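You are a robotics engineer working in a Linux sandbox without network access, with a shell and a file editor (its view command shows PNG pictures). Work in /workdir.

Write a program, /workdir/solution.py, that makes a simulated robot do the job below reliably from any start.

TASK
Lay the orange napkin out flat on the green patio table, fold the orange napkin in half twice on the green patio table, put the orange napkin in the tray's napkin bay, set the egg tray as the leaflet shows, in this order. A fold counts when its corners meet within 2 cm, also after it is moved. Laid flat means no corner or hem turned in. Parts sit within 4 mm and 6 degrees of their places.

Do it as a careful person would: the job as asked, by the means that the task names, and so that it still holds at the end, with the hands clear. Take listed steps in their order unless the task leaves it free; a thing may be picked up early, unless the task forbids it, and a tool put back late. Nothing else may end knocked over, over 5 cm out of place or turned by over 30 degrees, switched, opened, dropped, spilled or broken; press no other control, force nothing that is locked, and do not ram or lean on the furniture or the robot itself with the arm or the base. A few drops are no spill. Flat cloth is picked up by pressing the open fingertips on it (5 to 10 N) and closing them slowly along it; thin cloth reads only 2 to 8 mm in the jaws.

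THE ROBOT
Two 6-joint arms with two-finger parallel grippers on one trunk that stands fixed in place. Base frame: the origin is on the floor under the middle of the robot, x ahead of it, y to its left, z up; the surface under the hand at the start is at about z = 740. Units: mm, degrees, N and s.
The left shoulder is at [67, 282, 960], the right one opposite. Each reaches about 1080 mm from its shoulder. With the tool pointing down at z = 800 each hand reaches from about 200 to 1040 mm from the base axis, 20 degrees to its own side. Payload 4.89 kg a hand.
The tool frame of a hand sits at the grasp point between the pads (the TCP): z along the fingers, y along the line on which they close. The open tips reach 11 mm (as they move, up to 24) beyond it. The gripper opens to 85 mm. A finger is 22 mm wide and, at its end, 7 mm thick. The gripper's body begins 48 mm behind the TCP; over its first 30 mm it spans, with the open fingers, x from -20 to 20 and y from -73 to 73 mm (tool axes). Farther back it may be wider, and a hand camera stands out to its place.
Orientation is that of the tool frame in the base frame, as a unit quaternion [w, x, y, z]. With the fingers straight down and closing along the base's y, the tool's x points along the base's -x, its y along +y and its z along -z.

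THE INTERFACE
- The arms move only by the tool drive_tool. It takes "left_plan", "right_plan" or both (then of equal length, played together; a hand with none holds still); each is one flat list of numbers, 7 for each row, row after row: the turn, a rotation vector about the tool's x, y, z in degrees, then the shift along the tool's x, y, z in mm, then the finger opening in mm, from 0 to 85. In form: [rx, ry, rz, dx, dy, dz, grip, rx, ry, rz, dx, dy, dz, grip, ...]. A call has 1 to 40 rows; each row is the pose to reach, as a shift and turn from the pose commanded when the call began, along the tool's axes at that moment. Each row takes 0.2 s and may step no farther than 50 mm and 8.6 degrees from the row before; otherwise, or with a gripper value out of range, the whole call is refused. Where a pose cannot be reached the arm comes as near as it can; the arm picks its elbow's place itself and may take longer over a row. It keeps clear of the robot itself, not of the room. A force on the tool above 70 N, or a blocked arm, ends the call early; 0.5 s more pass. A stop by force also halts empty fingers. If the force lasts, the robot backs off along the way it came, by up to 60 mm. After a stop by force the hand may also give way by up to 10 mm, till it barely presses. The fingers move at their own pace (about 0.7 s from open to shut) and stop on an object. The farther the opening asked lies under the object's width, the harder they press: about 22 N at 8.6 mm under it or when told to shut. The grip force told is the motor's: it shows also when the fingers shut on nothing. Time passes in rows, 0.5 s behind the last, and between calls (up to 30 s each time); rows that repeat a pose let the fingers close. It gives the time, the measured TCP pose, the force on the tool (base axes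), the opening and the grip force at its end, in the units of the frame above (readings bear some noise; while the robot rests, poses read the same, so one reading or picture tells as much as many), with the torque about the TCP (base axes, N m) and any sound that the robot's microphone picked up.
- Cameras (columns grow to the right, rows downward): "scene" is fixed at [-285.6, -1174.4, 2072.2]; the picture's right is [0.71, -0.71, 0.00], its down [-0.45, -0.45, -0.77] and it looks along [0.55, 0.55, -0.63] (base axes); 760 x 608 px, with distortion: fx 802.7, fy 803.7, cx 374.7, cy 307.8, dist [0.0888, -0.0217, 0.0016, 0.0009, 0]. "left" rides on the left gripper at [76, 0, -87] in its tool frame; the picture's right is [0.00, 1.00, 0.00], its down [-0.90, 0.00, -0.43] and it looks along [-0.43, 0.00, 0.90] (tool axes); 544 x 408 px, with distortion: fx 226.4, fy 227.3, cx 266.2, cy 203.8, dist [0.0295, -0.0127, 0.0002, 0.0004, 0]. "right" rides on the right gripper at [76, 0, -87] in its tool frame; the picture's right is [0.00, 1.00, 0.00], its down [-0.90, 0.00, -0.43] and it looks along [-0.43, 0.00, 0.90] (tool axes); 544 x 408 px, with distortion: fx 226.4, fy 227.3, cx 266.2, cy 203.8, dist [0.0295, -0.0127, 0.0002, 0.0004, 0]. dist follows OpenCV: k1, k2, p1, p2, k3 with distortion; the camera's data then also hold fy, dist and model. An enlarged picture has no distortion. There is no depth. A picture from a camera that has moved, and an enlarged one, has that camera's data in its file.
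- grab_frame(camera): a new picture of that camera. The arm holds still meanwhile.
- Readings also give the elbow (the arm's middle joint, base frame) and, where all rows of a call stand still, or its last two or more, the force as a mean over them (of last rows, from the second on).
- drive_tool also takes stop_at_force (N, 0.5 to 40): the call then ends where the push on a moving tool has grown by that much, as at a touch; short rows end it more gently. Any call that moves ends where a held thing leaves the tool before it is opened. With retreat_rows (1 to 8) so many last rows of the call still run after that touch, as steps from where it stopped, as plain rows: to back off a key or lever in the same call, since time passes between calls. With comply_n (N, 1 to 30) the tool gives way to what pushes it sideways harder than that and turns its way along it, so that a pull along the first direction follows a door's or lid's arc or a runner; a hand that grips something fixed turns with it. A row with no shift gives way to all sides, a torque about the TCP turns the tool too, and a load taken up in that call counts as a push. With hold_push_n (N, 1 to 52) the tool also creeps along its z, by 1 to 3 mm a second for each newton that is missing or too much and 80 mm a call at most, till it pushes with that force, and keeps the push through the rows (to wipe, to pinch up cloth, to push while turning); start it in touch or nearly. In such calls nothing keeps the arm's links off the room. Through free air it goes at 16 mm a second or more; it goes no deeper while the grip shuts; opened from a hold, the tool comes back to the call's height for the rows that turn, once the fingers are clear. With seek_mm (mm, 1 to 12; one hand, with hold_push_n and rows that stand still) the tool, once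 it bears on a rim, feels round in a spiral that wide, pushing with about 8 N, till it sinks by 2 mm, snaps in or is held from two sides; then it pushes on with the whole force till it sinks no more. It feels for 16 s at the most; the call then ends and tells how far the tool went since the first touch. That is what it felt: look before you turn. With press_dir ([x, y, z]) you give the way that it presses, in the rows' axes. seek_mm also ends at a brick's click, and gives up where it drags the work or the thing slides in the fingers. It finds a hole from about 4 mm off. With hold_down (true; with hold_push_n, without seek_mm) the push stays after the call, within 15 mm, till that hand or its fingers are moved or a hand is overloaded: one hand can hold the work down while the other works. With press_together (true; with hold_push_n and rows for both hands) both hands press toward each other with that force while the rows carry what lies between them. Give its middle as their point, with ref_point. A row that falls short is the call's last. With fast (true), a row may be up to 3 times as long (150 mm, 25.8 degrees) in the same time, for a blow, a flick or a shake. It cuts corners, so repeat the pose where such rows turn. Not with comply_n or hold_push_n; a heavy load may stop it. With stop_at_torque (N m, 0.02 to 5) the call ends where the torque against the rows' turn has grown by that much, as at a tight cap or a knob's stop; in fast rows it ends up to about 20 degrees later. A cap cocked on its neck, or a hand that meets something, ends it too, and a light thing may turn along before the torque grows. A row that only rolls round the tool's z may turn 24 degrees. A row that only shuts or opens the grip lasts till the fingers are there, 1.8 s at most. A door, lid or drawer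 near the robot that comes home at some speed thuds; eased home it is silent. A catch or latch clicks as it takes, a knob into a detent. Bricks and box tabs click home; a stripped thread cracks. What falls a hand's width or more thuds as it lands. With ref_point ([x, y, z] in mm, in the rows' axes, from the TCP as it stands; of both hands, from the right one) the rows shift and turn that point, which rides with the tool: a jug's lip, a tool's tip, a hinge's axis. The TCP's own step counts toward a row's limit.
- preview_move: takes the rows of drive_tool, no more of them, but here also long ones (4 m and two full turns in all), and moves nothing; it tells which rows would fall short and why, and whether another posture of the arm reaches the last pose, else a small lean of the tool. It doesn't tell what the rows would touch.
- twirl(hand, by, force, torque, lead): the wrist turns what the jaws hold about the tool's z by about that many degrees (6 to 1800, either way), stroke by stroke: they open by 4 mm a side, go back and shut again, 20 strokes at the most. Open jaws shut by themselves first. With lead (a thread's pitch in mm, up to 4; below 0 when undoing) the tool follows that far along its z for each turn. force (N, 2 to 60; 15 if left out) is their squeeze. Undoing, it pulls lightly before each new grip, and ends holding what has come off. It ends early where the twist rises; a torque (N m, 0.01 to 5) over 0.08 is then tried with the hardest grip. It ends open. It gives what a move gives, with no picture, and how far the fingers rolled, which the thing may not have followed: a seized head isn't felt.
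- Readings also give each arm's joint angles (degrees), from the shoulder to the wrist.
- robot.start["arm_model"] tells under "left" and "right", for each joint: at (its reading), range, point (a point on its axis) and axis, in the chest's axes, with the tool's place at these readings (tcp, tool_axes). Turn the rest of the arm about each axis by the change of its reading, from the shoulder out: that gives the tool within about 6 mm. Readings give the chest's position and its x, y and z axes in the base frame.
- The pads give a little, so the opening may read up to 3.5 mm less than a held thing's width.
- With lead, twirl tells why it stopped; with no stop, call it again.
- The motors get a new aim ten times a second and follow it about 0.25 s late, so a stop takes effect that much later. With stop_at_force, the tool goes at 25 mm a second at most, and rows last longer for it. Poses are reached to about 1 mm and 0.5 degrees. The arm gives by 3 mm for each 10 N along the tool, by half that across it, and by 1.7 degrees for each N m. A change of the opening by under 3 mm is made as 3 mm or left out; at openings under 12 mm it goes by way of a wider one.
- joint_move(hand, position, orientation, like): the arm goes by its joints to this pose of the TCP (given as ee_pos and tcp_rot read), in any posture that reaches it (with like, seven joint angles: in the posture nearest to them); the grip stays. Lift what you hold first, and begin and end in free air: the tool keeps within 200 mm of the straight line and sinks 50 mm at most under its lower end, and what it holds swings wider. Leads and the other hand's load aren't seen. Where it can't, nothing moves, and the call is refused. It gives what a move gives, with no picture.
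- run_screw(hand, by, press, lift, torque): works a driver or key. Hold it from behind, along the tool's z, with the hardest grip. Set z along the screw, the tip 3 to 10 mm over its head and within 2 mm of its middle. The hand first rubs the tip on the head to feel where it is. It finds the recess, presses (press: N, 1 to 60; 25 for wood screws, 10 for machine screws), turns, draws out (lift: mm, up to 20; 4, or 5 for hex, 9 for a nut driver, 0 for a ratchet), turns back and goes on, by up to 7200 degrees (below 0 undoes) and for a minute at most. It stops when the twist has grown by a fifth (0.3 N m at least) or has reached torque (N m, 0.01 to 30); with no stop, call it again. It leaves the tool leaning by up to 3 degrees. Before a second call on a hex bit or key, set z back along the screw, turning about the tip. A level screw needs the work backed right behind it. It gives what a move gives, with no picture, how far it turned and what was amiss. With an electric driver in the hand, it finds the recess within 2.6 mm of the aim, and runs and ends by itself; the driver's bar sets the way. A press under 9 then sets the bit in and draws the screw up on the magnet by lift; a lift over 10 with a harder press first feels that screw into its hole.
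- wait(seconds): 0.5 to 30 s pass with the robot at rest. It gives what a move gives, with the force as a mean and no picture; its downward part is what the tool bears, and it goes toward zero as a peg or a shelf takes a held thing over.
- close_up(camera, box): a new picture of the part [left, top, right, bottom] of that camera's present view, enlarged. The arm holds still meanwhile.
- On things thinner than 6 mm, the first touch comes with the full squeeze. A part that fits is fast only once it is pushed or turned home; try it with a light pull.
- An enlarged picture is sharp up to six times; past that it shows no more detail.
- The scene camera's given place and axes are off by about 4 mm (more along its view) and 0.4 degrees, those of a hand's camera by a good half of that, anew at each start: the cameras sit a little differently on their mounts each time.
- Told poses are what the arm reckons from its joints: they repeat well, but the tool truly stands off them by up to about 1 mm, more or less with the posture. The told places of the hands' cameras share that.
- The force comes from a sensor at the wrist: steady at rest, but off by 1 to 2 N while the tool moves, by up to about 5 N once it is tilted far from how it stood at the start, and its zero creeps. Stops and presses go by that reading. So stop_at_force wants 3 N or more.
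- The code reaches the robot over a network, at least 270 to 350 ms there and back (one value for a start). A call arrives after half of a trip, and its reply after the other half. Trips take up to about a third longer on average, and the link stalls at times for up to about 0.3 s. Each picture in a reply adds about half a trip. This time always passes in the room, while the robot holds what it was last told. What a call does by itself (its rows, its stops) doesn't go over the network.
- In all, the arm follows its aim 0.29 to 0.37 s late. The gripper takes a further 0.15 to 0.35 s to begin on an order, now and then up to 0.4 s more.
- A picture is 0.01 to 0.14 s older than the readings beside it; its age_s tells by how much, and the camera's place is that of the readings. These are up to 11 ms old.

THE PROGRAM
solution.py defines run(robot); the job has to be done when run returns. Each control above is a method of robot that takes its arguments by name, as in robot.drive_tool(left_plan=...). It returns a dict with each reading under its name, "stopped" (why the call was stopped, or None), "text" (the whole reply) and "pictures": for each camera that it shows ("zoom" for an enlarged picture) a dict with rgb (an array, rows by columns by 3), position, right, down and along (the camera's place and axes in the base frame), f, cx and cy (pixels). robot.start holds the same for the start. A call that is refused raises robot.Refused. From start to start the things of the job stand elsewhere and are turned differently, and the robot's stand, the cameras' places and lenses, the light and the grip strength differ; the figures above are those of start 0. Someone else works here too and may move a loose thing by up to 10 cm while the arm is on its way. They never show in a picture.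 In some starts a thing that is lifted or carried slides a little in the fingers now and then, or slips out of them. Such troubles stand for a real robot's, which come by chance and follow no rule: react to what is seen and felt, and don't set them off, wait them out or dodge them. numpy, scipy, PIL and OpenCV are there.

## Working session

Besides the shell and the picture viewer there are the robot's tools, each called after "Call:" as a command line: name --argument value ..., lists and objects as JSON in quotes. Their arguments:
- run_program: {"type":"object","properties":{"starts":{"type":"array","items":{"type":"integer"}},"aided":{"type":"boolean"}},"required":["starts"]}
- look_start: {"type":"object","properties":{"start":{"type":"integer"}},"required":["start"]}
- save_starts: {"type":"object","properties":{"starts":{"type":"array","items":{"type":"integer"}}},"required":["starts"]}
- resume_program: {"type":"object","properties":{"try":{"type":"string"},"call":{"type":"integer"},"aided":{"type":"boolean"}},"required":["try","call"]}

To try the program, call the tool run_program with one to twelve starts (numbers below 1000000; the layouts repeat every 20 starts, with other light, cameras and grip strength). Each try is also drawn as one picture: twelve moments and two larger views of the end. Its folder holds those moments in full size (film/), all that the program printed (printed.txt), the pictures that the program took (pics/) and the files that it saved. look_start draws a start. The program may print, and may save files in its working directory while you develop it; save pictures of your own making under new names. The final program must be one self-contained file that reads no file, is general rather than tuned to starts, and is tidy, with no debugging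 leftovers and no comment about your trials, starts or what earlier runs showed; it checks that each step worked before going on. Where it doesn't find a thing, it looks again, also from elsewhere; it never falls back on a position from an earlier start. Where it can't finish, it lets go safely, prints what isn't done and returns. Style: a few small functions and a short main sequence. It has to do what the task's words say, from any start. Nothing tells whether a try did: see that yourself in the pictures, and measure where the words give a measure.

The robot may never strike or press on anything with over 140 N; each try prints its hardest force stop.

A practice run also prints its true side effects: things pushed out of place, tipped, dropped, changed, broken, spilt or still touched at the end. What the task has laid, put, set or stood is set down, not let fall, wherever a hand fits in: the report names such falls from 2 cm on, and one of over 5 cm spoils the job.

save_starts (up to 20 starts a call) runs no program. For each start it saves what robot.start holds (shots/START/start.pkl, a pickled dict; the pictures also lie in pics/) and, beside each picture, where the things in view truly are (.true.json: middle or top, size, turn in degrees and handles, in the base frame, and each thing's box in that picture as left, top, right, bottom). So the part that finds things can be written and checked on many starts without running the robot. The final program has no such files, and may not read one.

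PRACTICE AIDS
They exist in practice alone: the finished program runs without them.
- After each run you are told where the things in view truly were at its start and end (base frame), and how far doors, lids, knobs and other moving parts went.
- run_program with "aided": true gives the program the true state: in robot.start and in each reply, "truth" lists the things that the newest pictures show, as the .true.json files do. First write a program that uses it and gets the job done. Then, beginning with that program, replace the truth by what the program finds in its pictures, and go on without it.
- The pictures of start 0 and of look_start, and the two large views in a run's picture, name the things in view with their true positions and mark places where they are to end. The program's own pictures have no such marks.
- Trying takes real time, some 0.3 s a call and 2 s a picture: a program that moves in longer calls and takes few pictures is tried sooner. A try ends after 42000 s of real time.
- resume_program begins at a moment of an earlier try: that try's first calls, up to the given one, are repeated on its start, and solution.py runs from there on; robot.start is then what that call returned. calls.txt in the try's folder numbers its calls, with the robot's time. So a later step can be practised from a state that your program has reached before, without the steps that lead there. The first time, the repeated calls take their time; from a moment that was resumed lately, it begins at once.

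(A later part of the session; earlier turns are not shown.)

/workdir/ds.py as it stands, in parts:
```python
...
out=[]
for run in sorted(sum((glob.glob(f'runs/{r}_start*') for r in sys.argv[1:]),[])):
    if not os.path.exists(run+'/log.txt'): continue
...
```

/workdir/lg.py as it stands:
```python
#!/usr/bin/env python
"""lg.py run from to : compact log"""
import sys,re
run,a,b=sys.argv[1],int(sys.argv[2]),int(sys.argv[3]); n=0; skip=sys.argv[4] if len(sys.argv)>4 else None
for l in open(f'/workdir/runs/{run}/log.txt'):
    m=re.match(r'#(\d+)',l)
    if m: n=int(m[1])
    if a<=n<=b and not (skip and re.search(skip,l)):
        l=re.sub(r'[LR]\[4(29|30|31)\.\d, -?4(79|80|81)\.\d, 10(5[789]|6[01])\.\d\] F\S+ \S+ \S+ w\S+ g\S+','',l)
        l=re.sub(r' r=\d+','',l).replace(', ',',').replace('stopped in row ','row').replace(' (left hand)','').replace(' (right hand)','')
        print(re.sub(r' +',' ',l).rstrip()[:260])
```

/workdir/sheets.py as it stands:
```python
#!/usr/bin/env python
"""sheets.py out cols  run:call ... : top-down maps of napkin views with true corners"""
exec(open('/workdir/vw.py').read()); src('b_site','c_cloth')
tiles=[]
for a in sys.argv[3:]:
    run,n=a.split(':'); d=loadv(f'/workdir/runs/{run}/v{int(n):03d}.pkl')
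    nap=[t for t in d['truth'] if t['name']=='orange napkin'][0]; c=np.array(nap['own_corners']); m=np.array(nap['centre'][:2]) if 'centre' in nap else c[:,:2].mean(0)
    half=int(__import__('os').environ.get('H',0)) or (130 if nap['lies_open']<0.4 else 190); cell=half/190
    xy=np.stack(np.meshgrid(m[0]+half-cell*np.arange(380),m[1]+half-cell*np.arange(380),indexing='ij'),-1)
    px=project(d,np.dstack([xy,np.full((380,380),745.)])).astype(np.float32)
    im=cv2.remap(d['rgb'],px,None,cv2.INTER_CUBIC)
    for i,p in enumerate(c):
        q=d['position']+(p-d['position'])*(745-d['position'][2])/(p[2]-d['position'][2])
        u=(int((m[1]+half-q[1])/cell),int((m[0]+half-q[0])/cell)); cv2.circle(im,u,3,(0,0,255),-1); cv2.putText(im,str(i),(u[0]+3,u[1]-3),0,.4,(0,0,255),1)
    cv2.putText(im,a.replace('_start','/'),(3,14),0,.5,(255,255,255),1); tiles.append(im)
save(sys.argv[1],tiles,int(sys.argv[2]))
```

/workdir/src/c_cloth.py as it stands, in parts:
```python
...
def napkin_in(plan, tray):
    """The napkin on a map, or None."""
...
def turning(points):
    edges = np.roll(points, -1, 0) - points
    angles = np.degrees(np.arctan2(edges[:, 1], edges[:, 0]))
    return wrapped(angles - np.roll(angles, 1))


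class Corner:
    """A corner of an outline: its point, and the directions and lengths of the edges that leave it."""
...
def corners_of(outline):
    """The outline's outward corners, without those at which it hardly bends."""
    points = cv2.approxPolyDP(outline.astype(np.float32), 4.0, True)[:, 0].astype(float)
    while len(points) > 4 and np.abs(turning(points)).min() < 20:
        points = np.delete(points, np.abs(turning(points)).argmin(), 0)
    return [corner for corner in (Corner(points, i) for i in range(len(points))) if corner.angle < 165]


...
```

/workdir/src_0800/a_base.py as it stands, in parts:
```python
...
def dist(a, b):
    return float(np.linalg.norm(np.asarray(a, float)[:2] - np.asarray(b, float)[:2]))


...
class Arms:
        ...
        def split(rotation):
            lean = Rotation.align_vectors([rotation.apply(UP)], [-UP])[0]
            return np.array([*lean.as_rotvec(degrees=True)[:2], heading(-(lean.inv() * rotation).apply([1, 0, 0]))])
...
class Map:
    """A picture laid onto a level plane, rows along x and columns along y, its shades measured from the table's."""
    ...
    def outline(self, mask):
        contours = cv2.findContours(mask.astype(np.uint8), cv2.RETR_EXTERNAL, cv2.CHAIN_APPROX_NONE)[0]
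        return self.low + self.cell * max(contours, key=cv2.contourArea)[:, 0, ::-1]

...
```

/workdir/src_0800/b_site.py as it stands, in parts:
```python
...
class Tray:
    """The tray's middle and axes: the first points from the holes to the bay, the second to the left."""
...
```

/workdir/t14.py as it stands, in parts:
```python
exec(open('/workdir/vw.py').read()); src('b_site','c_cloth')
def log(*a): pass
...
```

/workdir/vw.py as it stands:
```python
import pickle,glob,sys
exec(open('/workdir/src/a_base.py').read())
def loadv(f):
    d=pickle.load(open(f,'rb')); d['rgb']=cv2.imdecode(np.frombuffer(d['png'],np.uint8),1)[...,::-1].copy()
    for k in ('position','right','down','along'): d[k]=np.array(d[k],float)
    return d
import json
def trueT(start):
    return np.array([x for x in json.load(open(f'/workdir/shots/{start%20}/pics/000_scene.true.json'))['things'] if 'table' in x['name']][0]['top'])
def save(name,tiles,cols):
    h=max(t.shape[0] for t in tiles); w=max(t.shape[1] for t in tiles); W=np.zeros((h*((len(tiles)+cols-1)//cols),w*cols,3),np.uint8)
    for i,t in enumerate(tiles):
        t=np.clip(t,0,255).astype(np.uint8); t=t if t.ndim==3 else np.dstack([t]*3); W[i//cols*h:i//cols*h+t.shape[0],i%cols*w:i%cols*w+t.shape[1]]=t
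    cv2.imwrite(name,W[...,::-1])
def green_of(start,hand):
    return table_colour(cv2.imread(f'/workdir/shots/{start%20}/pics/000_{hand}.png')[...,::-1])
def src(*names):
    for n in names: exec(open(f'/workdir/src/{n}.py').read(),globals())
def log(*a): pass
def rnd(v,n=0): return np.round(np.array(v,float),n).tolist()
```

View /workdir/v/a.png

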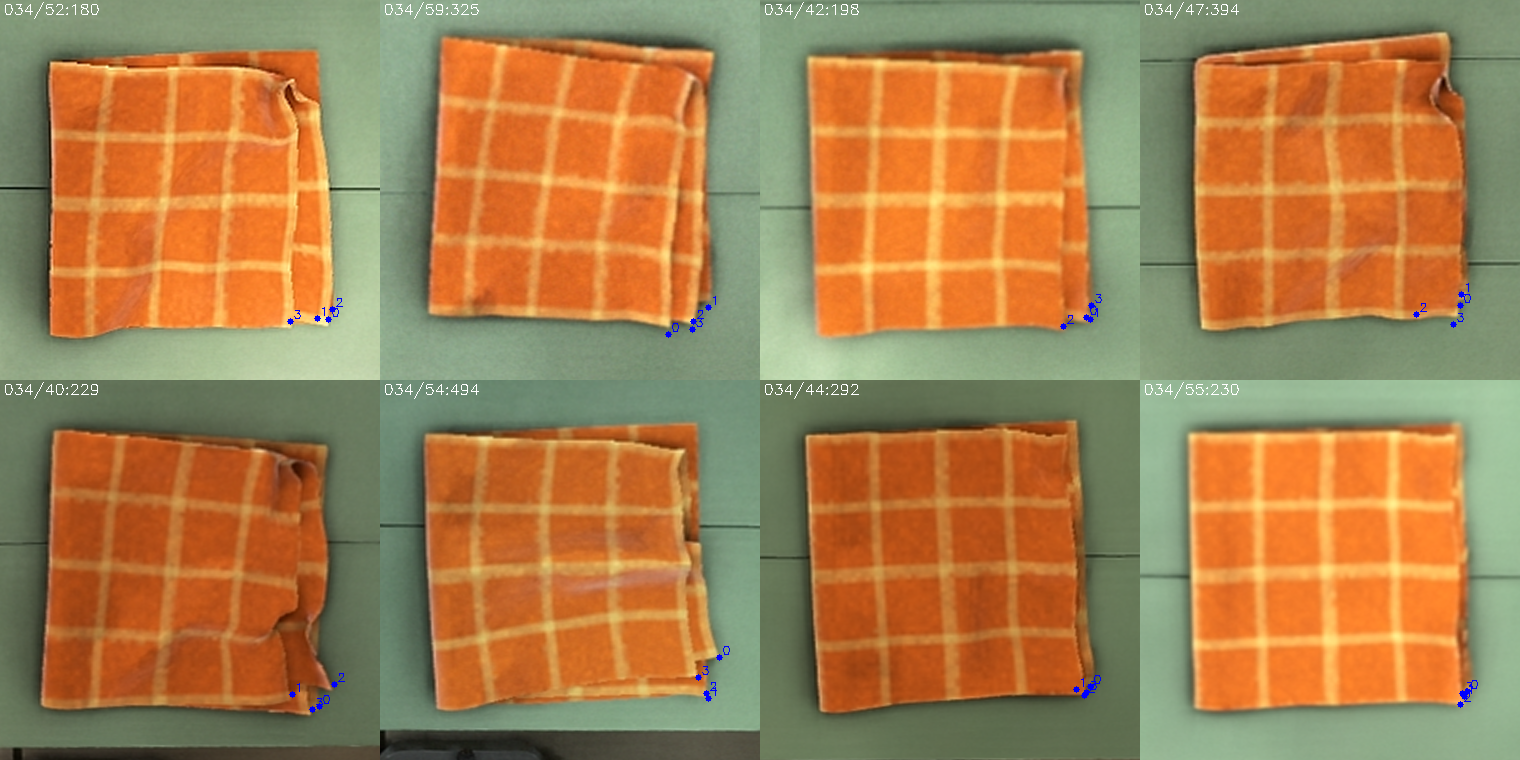

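```bash
cd /workdir && cat w2.py | head -30; python w2.py 34 | cut -c1-170; grep -n "near: (" src_0430/d_fold.py src_0540/d_fold.py src_0800/d_fold.py | cut -c1-200
```

```text
import re,glob,sys,ast,numpy as np
for run in sorted(glob.glob('runs/0%s_start*'%sys.argv[1])):
    try: L=open(run+'/log.txt').read().split('\n')
    except: continue
    idx=[i for i,l in enumerate(L) if re.match(r'#\d+ second_fold',l)]
    starts=[i for k,i in enumerate(idx) if k==0 or any('see_napkin' in l for l in L[idx[k-1]:i])]
    for i in starts:
        out=[]; near=None; lev=[]
        for l in L[i+1:i+70]:
            if 'see_napkin close_up' in l:
                c=np.array(ast.literal_eval(re.search(r'(\[\[.*\]\])',l)[1])); out.append('max %d'%max(np.linalg.norm((a-b)[:2]) for a in c for b in c)); break
            m=re.match(r'#(\d+) (\S+) t=\S+ r=\d+ (.*)',l)
            if l.startswith('   level'): lev.append(l.split()[1]+'/'+l.split()[2])
            if not m: continue
            hs=re.findall(r'([LR])\[([^\]]*)\] F\[([^\]]*)\] w(\S+) g(\S+)',m[3])
            if m[2]=='pinch' and near is None: near=hs[0][0]; first=m[1]
            if m[2]=='pinch' and float(hs[0][3])<20 and lev: out.append(f"{hs[0][0]}({lev[-1]}) w{hs[0][3]}"); lev=[]
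            if m[2]=='swing':
                n=[h for h in hs if h[0]==near][0]; f=[h for h in hs if h[0]!=near][0]
                out.append(f"[{n[3]} g{float(n[4]):.0f} dF{float(n[2].split(',')[0])-float(f[2].split(',')[0]):.0f}]")
        print(run[5:].replace('_start','/'),first,*out)
034/40 193 L(1.7/-2) w2.8 R(1.99/4) w2.4 [2.4 g3 dF-0] [2.4 g3 dF-3] [2.4 g3 dF-3] max 36
034/40 360 L(1.7/0) w10.4 max 302
034/40 376 L(1.7/1) w9.2 max 299
034/40 392 L(1.7/0) w8.4 max 298
034/40 408 L(1.7/-3) w8.8 max 298
034/40 424 L(1.7/10) w9.2 max 296
034/40 515 L(1.7/8) w3.2 R(1.7/2) w2.8 [2.8 g3 dF-1] [2.8 g3 dF-2] [2.8 g3 dF-4] max 35
034/42 163 R(1.7/-5) w3.6 L(1.7/5) w2.3 [2.3 g33 dF-0] [2.3 g33 dF-1] [2.3 g33 dF-1] max 38
034/42 347 R(1.7/2) w6.0 L(1.25/6) w2.0 [2.0 g38 dF-0] [2.0 g38 dF-0] max 308
034/42 376 R(1.24/-14) w2.0 L(1.7/-2) w2.0 [2.0 g38 dF-1] [2.0 g38 dF-1] [2.0 g37 dF-2] max 22
034/43 154 L(1.7/9) w2.2 R(1.7/12) w7.9 [2.2 g29 dF-0] [2.2 g30 dF-0] [2.2 g30 dF-0] max 27
034/43 299 L(1.7/-5) w2.5 R(1.7/8) w2.5 [2.5 g45 dF-11] [2.5 g44 dF18] [2.5 g44 dF0] max 41
034/43 424 L(1.7/-3) w8.6 max 300
034/43 440 L(1.7/0) w2.9 R(1.7/-2) w2.5 [2.9 g44 dF-1] [2.9 g44 dF-1] [2.9 g44 dF-1] max 30
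034/44 256 L(1.7/1) w2.4 R(1.39/2) w2.0 [2.4 g7 dF-0] [2.4 g6 dF2] [2.4 g6 dF3] max 25
034/46 135 L(1.7/-5) w2.9 R(1.41/7) w2.3 [2.3 g15 dF1] [2.3 g15 dF1] [2.3 g14 dF2] max 17
034/47 185 R(1.7/6) w2.9 L(1.7/2) w2.3 [2.3 g23 dF-0] [2.3 g24 dF3] [2.3 g24 dF11] max 32
034/47 343 L(1.7/13) w8.5 max 302
034/47 359 L(1.7/-4) w2.3 R(1.7/0) w7.2 [2.3 g23 dF0] [2.3 g24 dF-1] [2.3 g24 dF-0] max 31
034/50 410 R(2.23/-3) w2.1 L(1.4/7) w3.6 [2.7 g8 dF1] [2.7 g8 dF2] max 312
034/50 440 R(1.7/11) w2.4 L(1.7/7) w8.4 [8.1 g18 dF1] [3.3 g6 dF1] [3.3 g7 dF2] max 23
034/51 156 L(1.7/-2) w2.5 R(1.7/13) w2.5 [2.5 g11 dF-1] [2.5 g11 dF-1] [2.5 g10 dF-0] max 26
034/52 144 L(1.7/-3) w4.3 R(1.37/6) w2.8 [2.5 g32 dF0] [2.5 g32 dF-2] [2.5 g32 dF-2] max 27
034/54 185 L(1.7/2) w2.5 R(1.7/13) w2.5 [2.5 g39 dF0] [2.5 g39 dF1] [2.5 g39 dF1] max 44
034/54 304 L(1.7/5) w2.9 R(1.7/11) w1.5 [2.9 g39 dF0] [2.9 g39 dF1] [2.9 g39 dF0] max 21
034/54 459 L(1.7/0) w2.1 R(1.7/8) w2.5 [2.1 g28 dF-0] [2.1 g28 dF1] [2.1 g28 dF0] max 19
034/55 179 L(1.7/1) w8.1 max 306
034/55 195 L(1.7/11) w6.8 R(1.7/1) w3.2 [4.8 g4 dF-0] [4.8 g4 dF-1] [4.8 g3 dF-1] max 23
034/59 155 L(1.7/6) w2.9 R(1.41/9) w7.2 [2.5 g6 dF-2] [2.5 g7 dF-1] [2.5 g6 dF-1] max 38
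034/59 289 L(1.45/3) w2.5 R(1.7/-2) w9.4 [2.5 g15 dF-2] [2.5 g15 dF-2] [2.5 g14 dF-1] max 26
src_0430/d_fold.py:91:    fold = Fold(sheet, 1, 2, {near: (-1, 24, 25, 0, 31), far: (1, 24, 20, 0, 0)})
src_0430/d_fold.py:94:        arms.move({near: (arms.position(near) + 6 * UP, None, None)}, {near: fold.pose(near, 3)})
src_0540/d_fold.py:100:    fold = Fold(sheet, 1, 2, {near: (-1, 24, 21, 0, 31), far: (1, 24, 20, 0, 0)})
src_0540/d_fold.py:103:        arms.move({near: (arms.position(near) + 6 * UP, None, None)}, {near: fold.pose(near, 3)})
src_0800/d_fold.py:95:    fold = Fold(sheet, 1, deeper, {near: (-1, 24, 31, 0, 31), far: (1, 24, 20, 0, 0)})
src_0800/d_fold.py:98:        arms.move({near: (arms.position(near) + 6 * UP, None, None)}, {near: fold.pose(near, 3)})
```

```bash
cd /workdir && ./dec3.py -a 034_start50 | cut -c1-190; grep -n "tail\|neighbour" runs/034_start50/log.txt | grep -v "^.*#" | cut -c1-100
```

```text
== 034_start50
  72  0.27  | [186,174] g56 b[13,49,8,6] 
  81 lay_tai 0.45  | [198,341] g113 b[10,17,47,6] 
  86 lay_tai 0.39  | [194,287] g70 b[38,37,55,1] 
  90  0.41  | [194,271] g67 b[37,40,54,2] 
  99 lay_tai 0.54  | [206,362] g94 b[21,28,53,29] 
  104 lay_tai 0.44  | [176,349] g75 b[15,45,59,40] 
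  108  0.47  | [179,320] g77 b[15,31,60,49] 
  117 lay_tai 0.38  | [196,298] g90 b[37,24,39,1] 
  122 lay_tai 0.49  | [178,351] g67 b[60,13,39,2] 
  126  0.54  | [179,331] g71 b[65,23,41,5] 
  135 lay_tai 0.52  | [233,319] g95 b[46,62,51,4] 
  140 lay_tai 0.52  | [208,340] g64 b[49,25,63,7] 
  144  0.57  | [207,321] g64 b[50,34,63,11] 
  153 lay_tai 0.51  | [234,323] g101 b[44,68,40,5] 
  158 lay_tai 0.5  | [182,357] g58 b[56,22,40,12] 
  162  0.54  | [181,337] g59 b[57,18,39,19] 
  171 lay_tai 0.55  | [245,317] g84 b[58,45,56,3] 
  176 lay_tai 0.53  | [197,340] g63 b[43,25,62,5] 
  180  0.57  | [194,323] g63 b[43,30,62,2] 
  189 lay_tai 0.51  | [224,307] g82 b[42,66,35,1] 
  194 lay_tai 0.53  | [206,338] g61 b[56,21,52,4] 
  198  0.58  | [205,316] g60 b[56,24,52,1] 
  207 lay_tai 0.52  | [238,317] g78 b[56,33,66,2] 
  212 lay_tai 0.52  | [200,337] g63 b[44,29,60,6] 
  216  0.58  | [200,312] g63 b[44,25,58,4] 
  225 lay_tai 0.47  | [206,342] g99 b[35,50,33,62] 
  230 lay_tai 0.53  | [209,351] g63 b[59,18,55,8] 
  234  0.58  | [209,328] g64 b[61,21,56,18] 
  243 lay_tai 0.52  | [243,308] g91 b[42,62,52,6] 
  248 lay_tai 0.51  | [191,343] g58 b[47,21,57,8] 
  252  0.56  | [190,321] g57 b[46,28,57,8] 
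  261 lay_tai 0.52  | [250,300] g90 b[41,60,37,1] 
  266 lay_tai 0.53  | [207,331] g64 b[58,22,54,1] 
  270  0.58  | [206,310] g64 b[59,19,53,1] 
  279 lay_tai 0.54  | [247,306] g81 b[43,43,51,5] 
  284 lay_tai 0.5  | [194,340] g60 b[46,21,59,6] 
  288  0.55  | [193,319] g59 b[45,30,59,5] 
  297 lay_tai 0.46  | [252,271] g88 b[35,60,21,5] 
  302 lay_tai 0.46  | [186,321] g61 b[46,32,55,4] 
  306  0.52  | [189,300] g57 b[48,22,55,9] 
  315 lay_tai 0.55  | [245,291] g72 b[34,45,37,4] 
  320 lay_tai 0.36  | [158,315] g77 b[35,38,24,6] 
  324  0.38  | [157,297] g67 b[34,29,22,5] 
  333 lay_tai 0.43  | [179,327] g81 b[7,12,45,3] 
  343 lay_acr 0.47  | [230,380] g150 b[104,88,11,7] 
  355 lay_acr 0.95 z11,11,3,17 | [317,318] g21 b[17,1,0,21] 
  363 stroke 0.96 z4,11,3,9 | [319,318] g20 b[17,2,2,17] 
  377 stroke 0.98 z5,10,3,14 | [316,319] g10 b[8,1,1,3] N0 d3 (-3,3 -2,-2 0,3 -1,-5) sc33
  396 swing+slip_of 0.5 R(1,6,3) L(7,-5,0) | [160,326] g13 b[3,6,7,3] 
  408 stroke 0.51 R(-6,8,1) L(5,-1,0) | [163,325] g12 b[7,5,6,4] N1 d5 (2,12 7,-5) sc31
  432 second_+swing 0.49 R(-6,7,1) L(-1,-21,-2) | [161,315] g17 b[6,5,4,13] 
  438 stroke 0.49 R(-6,7,1) L(3,-25,-1) | [162,319] g17 b[6,4,5,13] N1 d5 (1,11 0,-9) sc31
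  465 second_+swing+slip_of 0.26 L2(-7,6,-1) L3(-3,19,14) L4(-10,21,15) max 23/28 | [167,165] g17 b[14,3,9,3] 
118:   tail [574, 96] 150 [16, 16] 378
125:   tail [567, 142] 93 [75, 101] 332
141:   tail [565, 103] 127 [42, 129] 371
148:   tail [519, 136] 121 [30, 31] 346
164:   tail [598, 136] 132 [21, 32] 335
171:   tail [626, 102] 142 [21, 27] 371
187:   tail [583, 119] 129 [151, 41] 353
194:   tail [579, 110] 132 [116, 41] 363
210:   tail [620, 114] 133 [25, 39] 357
217:   tail [604, 97] 138 [40, 26] 374
233:   tail [575, 118] 130 [151, 40] 354
240:   tail [611, 108] 130 [41, 128] 363
256:   tail [610, 128] 147 [29, 37] 344
263:   tail [613, 112] 133 [40, 39] 360
279:   tail [566, 123] 133 [144, 39] 350
286:   tail [585, 106] 130 [103, 38] 366
302:   tail [588, 120] 147 [26, 34] 352
309:   tail [597, 98] 139 [25, 44] 374
325:   tail [570, 128] 129 [143, 44] 345
332:   tail [588, 107] 130 [103, 39] 365
348:   tail [556, 125] 143 [26, 38] 350
355:   tail [611, 111] 126 [49, 43] 361
371:   tail [561, 126] 122 [144, 51] 349
378:   tail [584, 108] 136 [103, 40] 363
394:   tail [574, 150] 150 [22, 27] 322
401:   tail [625, 129] 145 [23, 22] 344
417:   tail [581, 133] 122 [150, 38] 339
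424:   tail [579, 128] 120 [123, 37] 345
440:   tail [560, 116] 113 [19, 10] 358
452:   neighbour [560, 120] 85 [249, 219] 268
```

```bash
cd /workdir && H=230 ./sheets.py v/a.png 4 034_start50:72 034_start50:81 034_start50:135 034_start50:140 034_start50:144 034_start50:153 034_start50:158 034_start50:333
```

```text
(no output)
```

View /workdir/v/a.png

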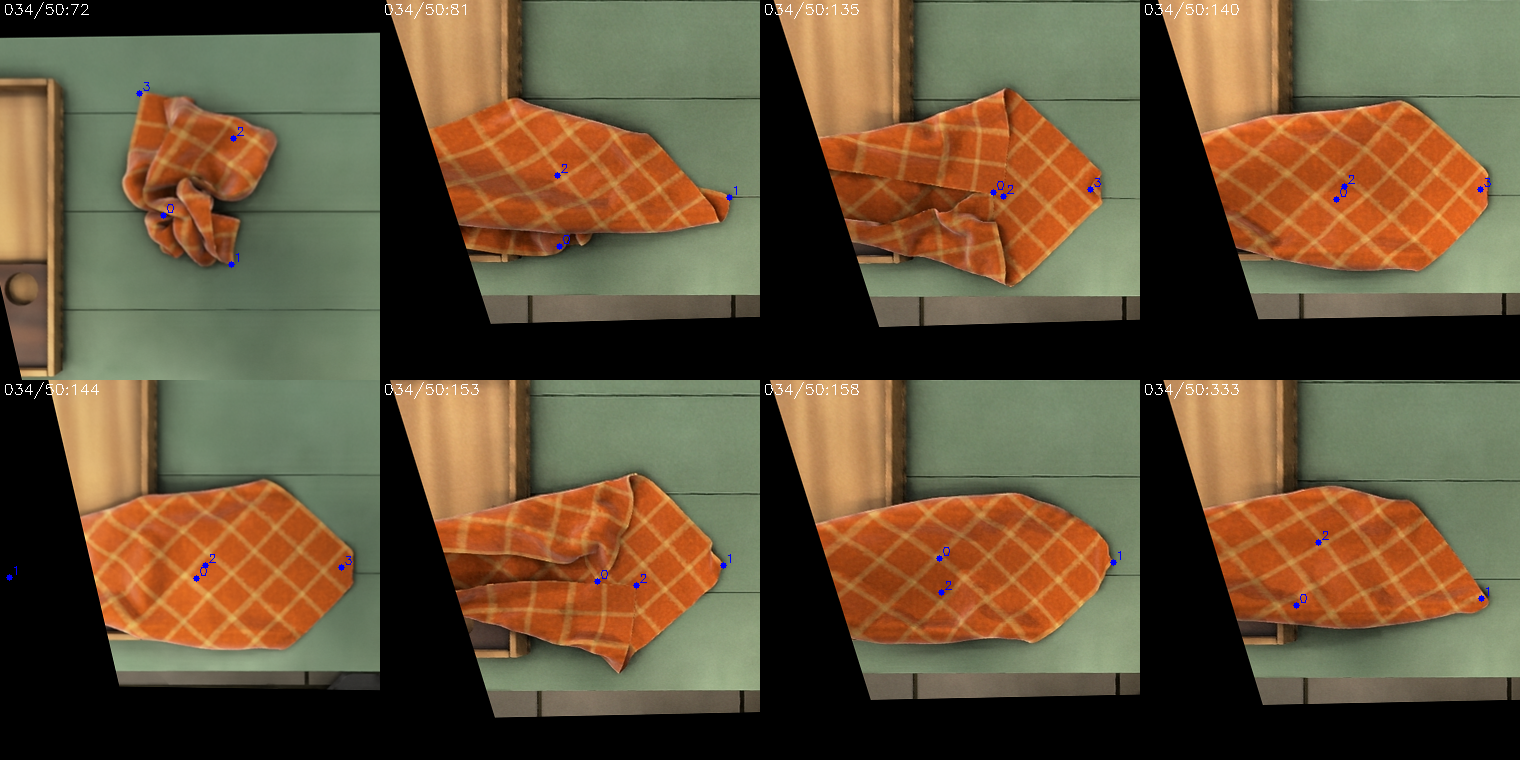

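```bash
cd /workdir && cp -r src src_1100 && cat vw.py | head -30 && cat > t15.py <<'EOF'
exec(open('/workdir/vw.py').read()); src('b_site','c_cloth')
import re,glob,ast
def log(*a): pass
def corners2(outline):
    points = cv2.approxPolyDP(outline.astype(np.float32), 4.0, True)[:, 0].astype(float)
    while len(points) > 4 and np.abs(turning(points)).min() < 20:
        points = np.delete(points, np.abs(turning(points)).argmin(), 0)
    cs=[Corner(points, i) for i in range(len(points))]
    out=[c for c in cs if c.angle<165]
    for a,b in zip(cs,cs[1:]+cs[:1]):
        if a.lengths[1]<50 and min(a.lengths[0],b.lengths[1])>60 and max(a.angle,b.angle)<165 and abs(a.angle+b.angle-270)<22:
            t=np.linalg.solve(np.array([-a.edges[0],b.edges[1]]).T,b.point-a.point)
            p=a.point-t[0]*a.edges[0]
            out.append(Corner(np.array([a.point+a.lengths[0]*a.edges[0],p,b.point+b.lengths[1]*b.edges[1]]),1)); out[-1].m=1
    return out
n=0;same=0
for run in sorted(sum((glob.glob(f'runs/{r}_start*') for r in ('032','033','034')),[])):
    L=open(run+'/log.txt').read().split('\n'); s=int(run.split('start')[1]); T=trueT(s%20); tray=Tray(T[:2]+[-142,338],0,(0,0))
    for i,l in enumerate(L):
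        if l.startswith('   tail') or l.startswith('   neighbour'):
            k=next(x for x in L[i::-1] if 'close_up' in x); num=int(k[1:].split()[0]); c=np.array(ast.literal_eval(re.search(r'(\[\[.*\]\])',k)[1]),float)
            v=loadv(f'{run}/v{num:03d}.pkl'); low,high=np.array([T[0]-380,T[1]-250]),np.array([T[0]+95,T[1]+230])
            sh=napkin_in(Map(v,low-[35,70],high+[70,110]),tray); ax=1 if 'tail' in l else 0
            a=min(corners_of(sh.outline),key=lambda c:c.point[ax]); b=min(corners2(sh.outline),key=lambda c:c.point[ax]); n+=1
            if hasattr(b,'m') or abs(a.angle-90)>30:
                h=np.array(v['tcp']['left'][0]); held=np.linalg.norm(c-h,axis=1).argmin(); j=np.linalg.norm(c[:,:2]-b.point,axis=1).argmin()
                print(run[5:].replace('_start','/'),num,l.split()[0][:4],round(a.angle),'->',('M' if hasattr(b,'m') else '-'),round(b.angle),[round(x) for x in b.lengths],'len',round(dist(b.point,h)),'true',round(dist(c[j,:2],b.point)),'held',held,round(np.linalg.norm(c[held]-h)),'near',j)
print(n)
EOF
python t15.py
```

```text
import pickle,glob,sys
exec(open('/workdir/src/a_base.py').read())
def loadv(f):
    d=pickle.load(open(f,'rb')); d['rgb']=cv2.imdecode(np.frombuffer(d['png'],np.uint8),1)[...,::-1].copy()
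    for k in ('position','right','down','along'): d[k]=np.array(d[k],float)
    return d
import json
def trueT(start):
    return np.array([x for x in json.load(open(f'/workdir/shots/{start%20}/pics/000_scene.true.json'))['things'] if 'table' in x['name']][0]['top'])
def save(name,tiles,cols):
    h=max(t.shape[0] for t in tiles); w=max(t.shape[1] for t in tiles); W=np.zeros((h*((len(tiles)+cols-1)//cols),w*cols,3),np.uint8)
    for i,t in enumerate(tiles):
        t=np.clip(t,0,255).astype(np.uint8); t=t if t.ndim==3 else np.dstack([t]*3); W[i//cols*h:i//cols*h+t.shape[0],i%cols*w:i%cols*w+t.shape[1]]=t
    cv2.imwrite(name,W[...,::-1])
def green_of(start,hand):
    return table_colour(cv2.imread(f'/workdir/shots/{start%20}/pics/000_{hand}.png')[...,::-1])
def src(*names):
    for n in names: exec(open(f'/workdir/src/{n}.py').read(),globals())
def log(*a): pass
def rnd(v,n=0): return np.round(np.array(v,float),n).tolist()
032/23 205 tail 120 -> - 120 [33, 23] len 268 true 91 held 2 18 near 0
032/23 218 tail 124 -> - 124 [38, 7] len 312 true 1 held 3 135 near 1
032/23 344 tail 149 -> - 149 [54, 23] len 338 true 57 held 1 32 near 3
032/24 72 tail 140 -> - 140 [6, 22] len 331 true 8 held 2 60 near 0
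032/27 183 tail 142 -> - 142 [20, 12] len 339 true 10 held 1 39 near 3
032/27 188 tail 140 -> M 86 [169, 104] len 345 true 35 held 1 40 near 3
032/28 162 tail 127 -> - 127 [23, 43] len 280 true 45 held 1 28 near 2
032/28 185 neig 123 -> M 89 [231, 274] len 275 true 8 held 2 43 near 1
032/28 330 neig 144 -> M 85 [310, 139] len 292 true 1 held 0 29 near 3
032/31 46 tail 132 -> M 101 [75, 109] len 360 true 43 held 3 21 near 1
032/31 212 tail 117 -> M 97 [80, 168] len 357 true 5 held 2 18 near 0
032/31 240 neig 130 -> M 86 [181, 177] len 295 true 24 held 0 17 near 3
032/32 65 tail 156 -> - 156 [25, 23] len 362 true 31 held 3 25 near 1
032/32 70 tail 136 -> - 136 [49, 40] len 309 true 34 held 3 25 near 1
032/32 109 tail 140 -> - 140 [26, 25] len 367 true 17 held 1 36 near 3
032/32 114 tail 143 -> - 143 [30, 31] len 322 true 13 held 1 34 near 3
032/32 127 tail 134 -> - 134 [16, 25] len 324 true 24 held 3 21 near 1
032/35 245 tail 152 -> - 152 [31, 13] len 356 true 28 held 2 30 near 0
032/35 260 neig 101 -> M 79 [277, 249] len 282 true 17 held 2 30 near 3
033/22 142 tail 133 -> - 133 [137, 63] len 353 true 40 held 3 22 near 1
033/22 147 tail 129 -> - 129 [132, 58] len 372 true 36 held 3 24 near 1
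033/22 160 tail 129 -> M 89 [183, 138] len 351 true 9 held 1 42 near 3
033/22 165 tail 128 -> M 89 [112, 169] len 349 true 8 held 1 38 near 3
033/22 178 tail 141 -> - 141 [46, 39] len 367 true 35 held 3 30 near 1
033/22 183 tail 129 -> - 129 [27, 23] len 369 true 6 held 3 31 near 1
033/22 196 tail 139 -> M 89 [175, 154] len 372 true 6 held 1 3 near 3
033/22 201 tail 108 -> M 76 [94, 207] len 389 true 8 held 1 3 near 3
033/27 262 tail 138 -> - 138 [14, 19] len 377 true 16 held 2 25 near 0
033/28 208 neig 107 -> M 83 [257, 294] len 300 true 19 held 0 24 near 1
033/36 62 tail 127 -> - 127 [34, 71] len 251 true 17 held 2 87 near 1
033/36 88 tail 121 -> M 84 [146, 135] len 358 true 10 held 3 74 near 1
033/36 269 neig 142 -> - 142 [15, 46] len 289 true 10 held 2 36 near 1
033/37 72 tail 92 -> M 68 [113, 110] len 368 true 5 held 1 36 near 3
034/40 83 tail 122 -> - 122 [41, 56] len 263 true 4 held 3 91 near 1
034/40 238 tail 47 -> - 47 [190, 148] len 270 true 9 held 3 19 near 0
034/40 447 tail 123 -> M 91 [81, 175] len 338 true 8 held 1 29 near 3
034/40 452 tail 113 -> M 88 [178, 76] len 382 true 9 held 1 29 near 3
034/40 590 tail 133 -> - 133 [61, 13] len 359 true 9 held 0 3 near 2
034/42 248 neig 152 -> - 152 [144, 12] len 260 true 13 held 2 16 near 1
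034/43 198 tail 107 -> M 80 [106, 150] len 381 true 6 held 1 34 near 3
034/43 502 tail 118 -> M 78 [121, 75] len 398 true 8 held 0 17 near 2
034/44 87 tail 155 -> - 155 [51, 53] len 253 true 56 held 0 11 near 1
034/44 105 tail 159 -> - 159 [22, 26] len 297 true 48 held 1 57 near 3
034/47 247 tail 143 -> - 143 [34, 22] len 377 true 43 held 0 25 near 2
034/47 252 tail 121 -> - 121 [37, 14] len 388 true 2 held 0 25 near 2
034/47 265 tail 131 -> - 131 [12, 28] len 373 true 6 held 2 11 near 0
034/47 280 neig 112 -> M 87 [265, 311] len 281 true 10 held 2 9 near 1
034/50 81 tail 143 -> - 143 [14, 19] len 378 true 16 held 3 25 near 1
034/50 99 tail 130 -> - 130 [41, 124] len 369 true 23 held 1 16 near 3
034/50 104 tail 120 -> - 120 [28, 33] len 346 true 4 held 1 15 near 3
034/50 117 tail 132 -> - 132 [26, 26] len 336 true 4 held 3 25 near 1
034/50 122 tail 144 -> - 144 [19, 27] len 371 true 5 held 3 25 near 1
034/50 135 tail 129 -> M 83 [180, 181] len 374 true 31 held 1 7 near 3
034/50 140 tail 133 -> M 84 [145, 161] len 384 true 30 held 1 7 near 3
034/50 153 tail 133 -> - 133 [25, 37] len 359 true 4 held 3 27 near 1
034/50 158 tail 142 -> - 142 [38, 23] len 374 true 3 held 3 26 near 1
034/50 171 tail 129 -> M 87 [187, 169] len 372 true 29 held 1 23 near 3
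034/50 176 tail 130 -> M 83 [134, 157] len 385 true 32 held 1 24 near 3
034/50 189 tail 145 -> - 145 [29, 40] len 344 true 5 held 3 27 near 1
034/50 194 tail 131 -> - 131 [40, 40] len 362 true 2 held 3 28 near 1
034/50 207 tail 130 -> M 84 [174, 182] len 370 true 29 held 1 25 near 3
034/50 212 tail 131 -> M 84 [133, 161] len 387 true 34 held 1 24 near 3
034/50 225 tail 139 -> - 139 [33, 36] len 353 true 2 held 3 36 near 1
034/50 230 tail 137 -> - 137 [26, 41] len 375 true 2 held 3 37 near 1
034/50 243 tail 128 -> M 83 [175, 198] len 368 true 34 held 1 23 near 3
034/50 248 tail 129 -> M 82 [135, 149] len 388 true 39 held 1 23 near 3
034/50 261 tail 145 -> - 145 [24, 38] len 349 true 6 held 3 38 near 1
034/50 266 tail 121 -> M 88 [167, 133] len 371 true 12 held 3 35 near 1
034/50 284 tail 136 -> M 84 [134, 150] len 385 true 36 held 1 23 near 3
034/50 297 tail 147 -> - 147 [22, 30] len 323 true 6 held 3 35 near 1
034/50 302 tail 135 -> - 135 [40, 36] len 343 true 8 held 3 36 near 1
034/50 315 tail 120 -> - 120 [152, 38] len 340 true 15 held 1 23 near 3
034/50 320 tail 122 -> - 122 [121, 35] len 345 true 14 held 1 23 near 3
034/51 36 tail 122 -> M 96 [86, 120] len 360 true 40 held 3 20 near 1
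034/54 372 tail 123 -> - 123 [39, 108] len 370 true 29 held 2 24 near 0
034/54 377 tail 139 -> - 139 [19, 30] len 376 true 3 held 2 24 near 0
034/54 400 neig 110 -> M 85 [280, 137] len 301 true 11 held 0 4 near 1
034/54 534 tail 121 -> M 93 [177, 115] len 330 true 10 held 3 34 near 1
034/59 200 tail 95 -> M 71 [161, 132] len 304 true 124 held 2 15 near 1
034/59 213 tail 135 -> - 135 [23, 25] len 259 true 7 held 0 151 near 2
258
```

```bash
cd /workdir && cat > t16.py <<'EOF'
exec(open('/workdir/vw.py').read()); src('b_site','c_cloth')
import re,glob,ast
def log(*a): pass
def tail_of(outline):
    tip = outline[outline[:, 1] < outline[:, 1].min() + 8].mean(0)
    ring = np.roll(outline, -np.linalg.norm(outline - tip, axis=1).argmin(), 0)
    (a, b), (c, d) = ([side[np.argmax(np.linalg.norm(side - ring[0], axis=1) > r)] for r in (40, 85)] for side in (ring[::-1], ring))
    share = np.linalg.lstsq(np.array([a - b, d - c]).T, c - a, rcond=None)[0][0]
    flanked = Corner(np.array([b, a + np.clip(share, 0, 1.6) * (a - b), d]), 1)
    corner = min(corners_of(outline), key=lambda c: c.point[1])
    return corner, flanked
import collections; cnt=collections.Counter()
for run in sorted(sum((glob.glob(f'runs/{r}_start*') for r in ('032','033','034')),[])):
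    L=open(run+'/log.txt').read().split('\n'); s=int(run.split('start')[1]); T=trueT(s%20); tray=Tray(T[:2]+[-142,338],0,(0,0))
    for i,l in enumerate(L):
        if l.startswith('   tail'):
            k=next(x for x in L[i::-1] if 'close_up' in x); num=int(k[1:].split()[0]); c=np.array(ast.literal_eval(re.search(r'(\[\[.*\]\])',k)[1]),float)
            v=loadv(f'{run}/v{num:03d}.pkl'); low,high=np.array([T[0]-380,T[1]-250]),np.array([T[0]+95,T[1]+230])
            sh=napkin_in(Map(v,low-[35,70],high+[70,110]),tray)
            a,b=tail_of(sh.outline); h=np.array(v['tcp']['left'][0]); held=np.linalg.norm(c-h,axis=1).argmin(); j=(held+2)%4
            good=np.linalg.norm(c[held]-h)<60 and dist(c[j,:2],a.point)<45
            oka=abs(a.angle-90)<30 and dist(a.point,h)>335; okb=abs(b.angle-90)<30 and dist(b.point,h)>335
            cnt[(bool(good),bool(oka),bool(okb))]+=1
            if oka!=okb and s!=50: print(run[5:].replace('_start','/'),num,'good' if good else 'BAD',round(a.angle),round(dist(a.point,h)),'->',round(b.angle),round(dist(b.point,h)),'moved',round(dist(a.point,b.point)))
print(sorted(cnt.items()))
EOF
python t16.py
```

```text
032/20 87 good 101 396 -> 46 420 moved 34
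032/23 63 good 79 356 -> 48 366 moved 10
032/24 77 good 85 363 -> 44 389 moved 29
032/24 136 good 80 415 -> 21 462 moved 50
032/24 276 good 102 372 -> 48 363 moved 21
032/26 188 good 100 367 -> 58 389 moved 24
032/27 62 BAD 67 347 -> 55 361 moved 14
032/27 170 good 118 332 -> 94 354 moved 32
032/27 188 good 140 327 -> 86 351 moved 34
032/27 201 good 115 357 -> 31 409 moved 55
032/28 72 BAD 108 355 -> 44 390 moved 36
032/28 175 good 103 340 -> 48 371 moved 33
032/28 320 BAD 89 346 -> 50 367 moved 25
032/31 46 good 132 356 -> 74 375 moved 24
032/31 217 good 109 326 -> 63 352 moved 31
032/34 85 BAD 90 335 -> 48 357 moved 31
032/34 208 good 97 354 -> 60 363 moved 20
032/35 245 good 152 356 -> 67 363 moved 15
032/39 63 BAD 74 359 -> 55 347 moved 19
032/39 193 good 91 370 -> 32 403 moved 33
032/39 335 good 102 392 -> 51 408 moved 17
033/22 142 good 133 353 -> 91 382 moved 45
033/22 147 good 129 372 -> 63 417 moved 62
033/22 160 good 129 342 -> 91 349 moved 13
033/22 165 good 128 339 -> 88 351 moved 15
033/22 196 good 139 365 -> 91 372 moved 15
033/25 67 good 90 378 -> 40 412 moved 43
033/27 221 good 95 370 -> 55 399 moved 35
033/28 198 good 108 362 -> 56 393 moved 35
033/29 193 good 107 376 -> 45 423 moved 49
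033/32 185 BAD 119 299 -> 60 362 moved 100
033/32 211 good 93 396 -> 41 444 moved 50
033/36 88 BAD 121 351 -> 90 359 moved 9
033/37 180 good 97 355 -> 47 396 moved 43
033/37 238 good 98 374 -> 58 398 moved 25
034/40 259 good 101 385 -> 56 399 moved 14
034/40 590 good 133 359 -> 77 365 moved 25
034/43 361 good 87 406 -> 35 454 moved 49
034/51 36 good 122 356 -> 81 371 moved 17
034/54 81 good 88 335 -> 66 349 moved 16
034/54 241 good 107 380 -> 59 408 moved 28
034/54 390 good 96 390 -> 30 450 moved 68
034/55 82 good 87 351 -> 48 383 moved 44
034/59 54 good 81 343 -> 37 374 moved 31
[((False, False, False), 31), ((False, False, True), 2), ((False, True, False), 5), ((False, True, True), 1), ((True, False, False), 36), ((True, False, True), 37), ((True, True, False), 24), ((True, True, True), 47)]
```

```bash
cd /workdir && (python w2.py 33; python w2.py 32; python w2.py 31) | sed 's/ \[.*\]//' | cut -c1-100 | grep -v "w[0-9.]* max 3[0-9][0-9]$" ; python w4.py 0 034 | cut -c1-220
```

```text
033/21 204 L(2.0/9) w3.3 R(1.7/-5) w9.6 max 8
033/22 290 R(1.96/1) w2.0 L(1.7/9) w2.8 max 28
033/25 168 L(1.7/-2) w3.2 R(1.7/8) w5.6 max 24
033/27 176 R(1.99/9) w2.3 L(1.7/7) w2.3 max 12
033/28 126 R(1.7/-4) w2.7 L(0.85/-5) w2.4 max 21
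033/28 293 R(1.7/-3) w3.6 L(1.7/1) w2.4 max 16
033/29 329 L(1.7/7) w4.0 R(1.7/8) w2.3 max 30
033/30 144 R(1.7/9) w2.9 L(1.7/6) w2.9 max 139
033/30 251 R(2.29/7) w2.4 L(1.7/5) w2.9 max 106
033/32 140 L(1.7/7) w2.8 R(1.46/12) w3.2 max 30
033/32 320 L(1.7/2) w9.7 max 297
033/32 336 L(1.7/11) w2.8
033/33 126 L(1.81/4) w4.0 R(1.7/12) w9.6 max 18
033/36 212 L(1.7/9) w2.0 R(0.81/-2) w3.2 max 26
033/37 307 L(1.7/3) w2.4 R(1.6/5) w3.6 max 33
033/38 117 L(1.7/1) w4.1 R(1.7/12) w2.0 max 8
032/20 269 L(1.7/3) w3.2 R(1.7/7) w8.1 max 15
032/20 382 L(1.7/9) w3.6
032/23 160 L(1.7/8) w2.8 R(2.03/9) w2.5 max 28
032/23 300 L(1.7/5) w2.0 R(1.7/3) w2.5 max 88
032/24 232 L(1.7/3) w5.2 R(1.7/-4) w10.8 max 28
032/26 144 L(1.7/9) w2.8 R(1.7/6) w1.5 max 28
032/26 310 L(1.7/8) w4.8 R(1.35/5) w1.5 max 20
032/27 292 R(1.41/2) w9.2 max 298
032/27 311 R(1.7/-4) w8.9 max 296
032/27 327 R(1.7/1) w1.3 L(1.7/2) w4.3 max 33
032/28 262 R(2.06/9) w2.1 L(1.7/6) w3.3 max 33
032/31 150 L(1.7/8) w4.8 R(1.7/-2) w1.9 max 11
032/32 296 L(1.43/5) w4.4 R(1.7/-2) w4.4 max 24
032/34 281 L(1.7/6) w2.8 R(1.7/12) w3.8 max 78
032/35 170 L(1.7/9) w2.4 R(1.7/10) w3.2 max 20
032/39 272 L(1.7/2) w4.4 R(0.96/-5) w2.0 max 13
031/1 162 L(1.7/10) w10.4 R(1.7/10) w10.4 max 168
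031/10 144 R(2.12/4) w2.5 L(1.7/7) w3.2 max 24
031/12 159 L(1.7/12) w2.4 R(1.7/12) w2.4 max 23
031/13 227 L(1.7/1) w10.5 R(1.7/6) w4.1 max 34
031/16 161 L(1.2/7) w9.3 R(1.36/1) w4.5 max 61
031/18 154 L(1.7/4) w9.9 R(1.7/-3) w10.4 max 165
031/2 246 R(1.99/10) w2.4 L(1.7/5) w2.4 max 12
031/4 301 L(1.7/-1) w4.9
031/5 118 L(2.31/12) w5.0 R(1.7/-4) w2.2 max 16
031/7 202 R(1.7/-4) w1.9 L(1.7/4) w4.5 max 30
031/8 232 R(1.97/7) w2.4 L(1.7/-1) w2.4 max 33
031/9 179 L(1.7/1) w4.4 R(1.7/1) w2.7 max 21
034/40  |R pinch 0,1 sw 0,0 end -2,2 s 27/33 zc5 tcp-hem 3>12 e 4,8 |L pinch 3,2 sw 1,-1 end -1,1 s 29/36 zc17 tcp-hem 10>10 e 3,4
034/40  |R pinch -2,-1 sw -1,0 end -7,0 s 25/39 zc10 tcp-hem -20>15 e 5,2 |L pinch 0,0 sw 0,0 end 0,1 s 32/48 zc2 tcp-hem -17>21 e -9,-4
034/40  |R pinch 2,0 sw 3,1 end -3,-1 s 26/36 zc3 tcp-hem 6>13 e 0,2 |L pinch 0,0 sw -7,-1 end -1,0 s 28/36 zc11 tcp-hem 4>14 e 3,-1
034/42  |R pinch 1,5 sw 0,0 end 2,-1 s 33/39 zc12 tcp-hem 20>22 e -8,6 |L pinch 5,5 sw 0,0 end 2,2 s 23/36 zc2 tcp-hem 7>21 e 0,-3
034/42  |R pinch 3,0 sw 0,0 end -8,-3 s 28/40 zc20 tcp-hem 19>20 e -3,2 |L pinch 2,2 sw 0,0 end 0,3 s 28/32 zc12 tcp-hem 19>21 e 3,-1
034/43  |R pinch 4,-1 sw -2,1 end -1,1 s 28/32 zc0 tcp-hem -3>8 e 7,-1 |L pinch 3,-1 sw 3,-1 end 0,2 s 23/33 zc5 tcp-hem 9>13 e 1,-5
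034/43  |R pinch 4,-1 sw -4,1 end -3,-1 s 26/32 zc4 tcp-hem -4>7 e 8,1 |L pinch 5,-1 sw 3,-1 end -1,3 s 24/34 zc7 tcp-hem 8>11 e 2,-4
034/43  |R pinch 6,-2 sw 1,0 end -7,-2 s 21/46 zc7 tcp-hem 9>22 e -3,3 |L pinch 5,-3 sw 0,0 end -1,2 s 25/38 zc1 tcp-hem 6>24 e -9,-1
034/44  |R pinch 3,2 sw 1,0 end 1,0 s 27/32 zc6 tcp-hem 8>11 e 5,-2 |L pinch 4,1 sw -1,0 end -1,-2 s 16/34 zc2 tcp-hem 1>9 e 8,-10
034/46  |R pinch 4,-1 sw 2,1 end 2,-1 s 22/31 zc11 tcp-hem 15>16 e -3,4 |L pinch 3,-1 sw -4,0 end 1,0 s 23/30 zc22 tcp-hem 12>12 e 2,-3
034/47  |R pinch 2,-1 sw -4,1 end -1,0 s 25/34 zc10 tcp-hem 1>12 e 4,4 |L pinch 2,0 sw 1,-1 end -1,0 s 24/33 zc5 tcp-hem 9>9 e 8,0
034/47  |R pinch 0,2 sw 1,0 end 0,1 s 13/31 zc10 tcp-hem 2>4 e 8,1 |L pinch 2,1 sw 0,0 end -1,0 s 27/33 zc1 tcp-hem -1>9 e 8,0
034/50  |R pinch 4,1 sw 3,2 end -9,-5 s 26/40 zc4 tcp-hem 17>24 e -6,8 |L pinch 4,2 sw -4,0 end -5,2 s 23/34 zc25 tcp-hem 15>16 e 5,-1
034/51  |R pinch 2,-1 sw 0,0 end -7,-1 s 30/43 zc11 tcp-hem 11>30 e -9,11 |L pinch 0,-2 sw 0,0 end -1,2 s 36/44 zc1 tcp-hem 3>17 e 3,1
034/52  |R pinch 3,-2 sw -1,0 end 1,0 s 20/36 zc23 tcp-hem 17>17 e -5,9 |L pinch 0,-3 sw 0,0 end -3,4 s 26/39 zc3 tcp-hem -2>12 e 3,8
034/54  |R pinch 4,0 sw -1,1 end -1,0 s 26/32 zc13 tcp-hem 11>18 e 0,5 |L pinch 5,1 sw 1,-1 end -6,0 s 24/33 zc16 tcp-hem 23>22 e -4,-2
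034/54  |R pinch 1,1 sw 3,0 end -5,-5 s 23/34 zc11 tcp-hem 13>19 e 2,-2 |L pinch 2,0 sw -5,0 end -1,0 s 25/31 zc0 tcp-hem -9>2 e 14,-3
034/54  |R pinch 6,-1 sw 1,0 end -1,-5 s 29/38 zc12 tcp-hem 13>15 e -3,2 |L pinch 5,0 sw 0,0 end -6,2 s 25/38 zc9 tcp-hem 14>19 e -4,0
034/55  |R pinch 2,1 sw 5,1 end 1,0 s 22/30 zc9 tcp-hem 11>12 e 3,-1 |L pinch 3,1 sw -7,0 end -4,1 s 21/38 zc12 tcp-hem 12>17 e -3,0
034/59  |R pinch 4,-1 sw 0,0 end -2,0 s 28/34 zc21 tcp-hem -28>35 e -19,6 |L pinch 5,-1 sw 2,0 end 0,1 s 24/34 zc11 tcp-hem -38>35 e -19,-6
034/59  |R pinch 3,1 sw 4,0 end 0,-3 s 26/34 zc5 tcp-hem 6>24 e -9,8 |L pinch 4,0 sw -4,0 end -1,2 s 28/38 zc23 tcp-hem 14>16 e 0,3
```

```bash
cd /workdir && ./lg.py 034_start43 312 322 | cut -c1-260; grep -h "STOP" runs/034_*/log.txt runs/033_*/log.txt | grep -v "touch\|left the tool" | cut -c1-200
```

```text
#312 swing t=820.3 L[469.8,131.3,829.9] F[-5.2,-25.9,1.7] w2.5 g44.8 R[565.5,135.0,827.4] F[5.9,27.0,-4.4] w2.5 g16.1 [[462,133,814],[469,140,799],[447,-112,741],[455,-110,753]]
#313 see_corner close_up [[462,133,814],[469,140,799],[447,-112,741],[455,-110,753]] 0.39 834.0
 corner left (-1,1) 0 None
#314 see_corner close_up [[462,133,814],[469,140,799],[447,-112,741],[455,-110,753]] 0.39 834.0
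 corner right (1,1) 0 None
#315 swing t=825.2 L[470.6,-66.2,837.6] F[9.0,-44.7,-40.3] w2.5 g43.7 R[566.8,-52.5,842.5] F[-9.2,46.8,38.6] w2.5 g15.7 [[462,-59,823],[469,-45,813],[447,-112,741],[455,-110,753]]
#316 see_corner close_up [[462,-59,823],[469,-44,813],[447,-112,741],[455,-110,753]] 0.23 847.0
 corner left (-1,-1) 918 ([445,-111],[6,6])
#317 see_corner close_up [[462,-59,823],[469,-44,813],[447,-112,741],[455,-110,753]] 0.23 847.0
 corner right (1,-1) 926 ([606,-114],[7,16])
#318 swing t=827.5 L[468.9,-71.0,826.8] F[-1.0,2.5,0.5] w2.5 g43.7 R[564.0,-54.8,833.2] F[-1.0,3.8,-1.3] w2.5 g16.1 STOP row3: the force on the tool passed its limit at 80 N (the readings are from [[461,-63,812],[468,-49,803],[447,-112,741],[455,-110,753]] sto
#319 slip_off t=829.9 L[469.1,-72.8,824.6] F[-0.8,1.0,-1.0] w40.3 g0.0 R[565.0,-55.6,833.6] F[0.1,1.9,-1.8] w40.3 g0.1 [[464,-99,761],[468,-76,752],[447,-112,741],[455,-110,754]] stops so far: 1,the hardest at 80 N
#320 slip_off t=832.5 L[453.4,-85.7,932.9] F[-0.7,1.6,-0.8] w40.3 g0.1 R[563.7,-69.1,944.8] F[-0.3,0.9,-2.4] w40.3 g0.1 [[464,-99,761],[468,-76,752],[447,-112,741],[455,-110,754]] stops so far: 1,the hardest at 80 N
#321 release t=834.2 L[453.4,-85.8,932.8] F[-0.7,1.6,-0.8] w40.3 g0.1 R[563.7,-69.1,944.9] F[-0.5,0.8,-2.4] w40.3 g0.0 stops so far: 1,the hardest at 80 N
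#322 release t=837.8 stops so far: 1,the hardest at 80 N
#318 swing t=827.5 r=4195 L[468.9, -71.0, 826.8] F[-1.0, 2.5, 0.5] w2.5 g43.7 R[564.0, -54.8, 833.2] F[-1.0, 3.8, -1.3] w2.5 g16.1 STOP stopped in row 3 (right hand): the force on the tool passed its 
#120 pinch t=301.5 r=1239 L[394.1, 221.1, 765.4] F[1.0, -0.3, 1.5] w4.1 g12.3 STOP stopped in row 13 (left hand): the force on the tool passed its limit at 77 N (the readings are from [[373, -69, 742]
```

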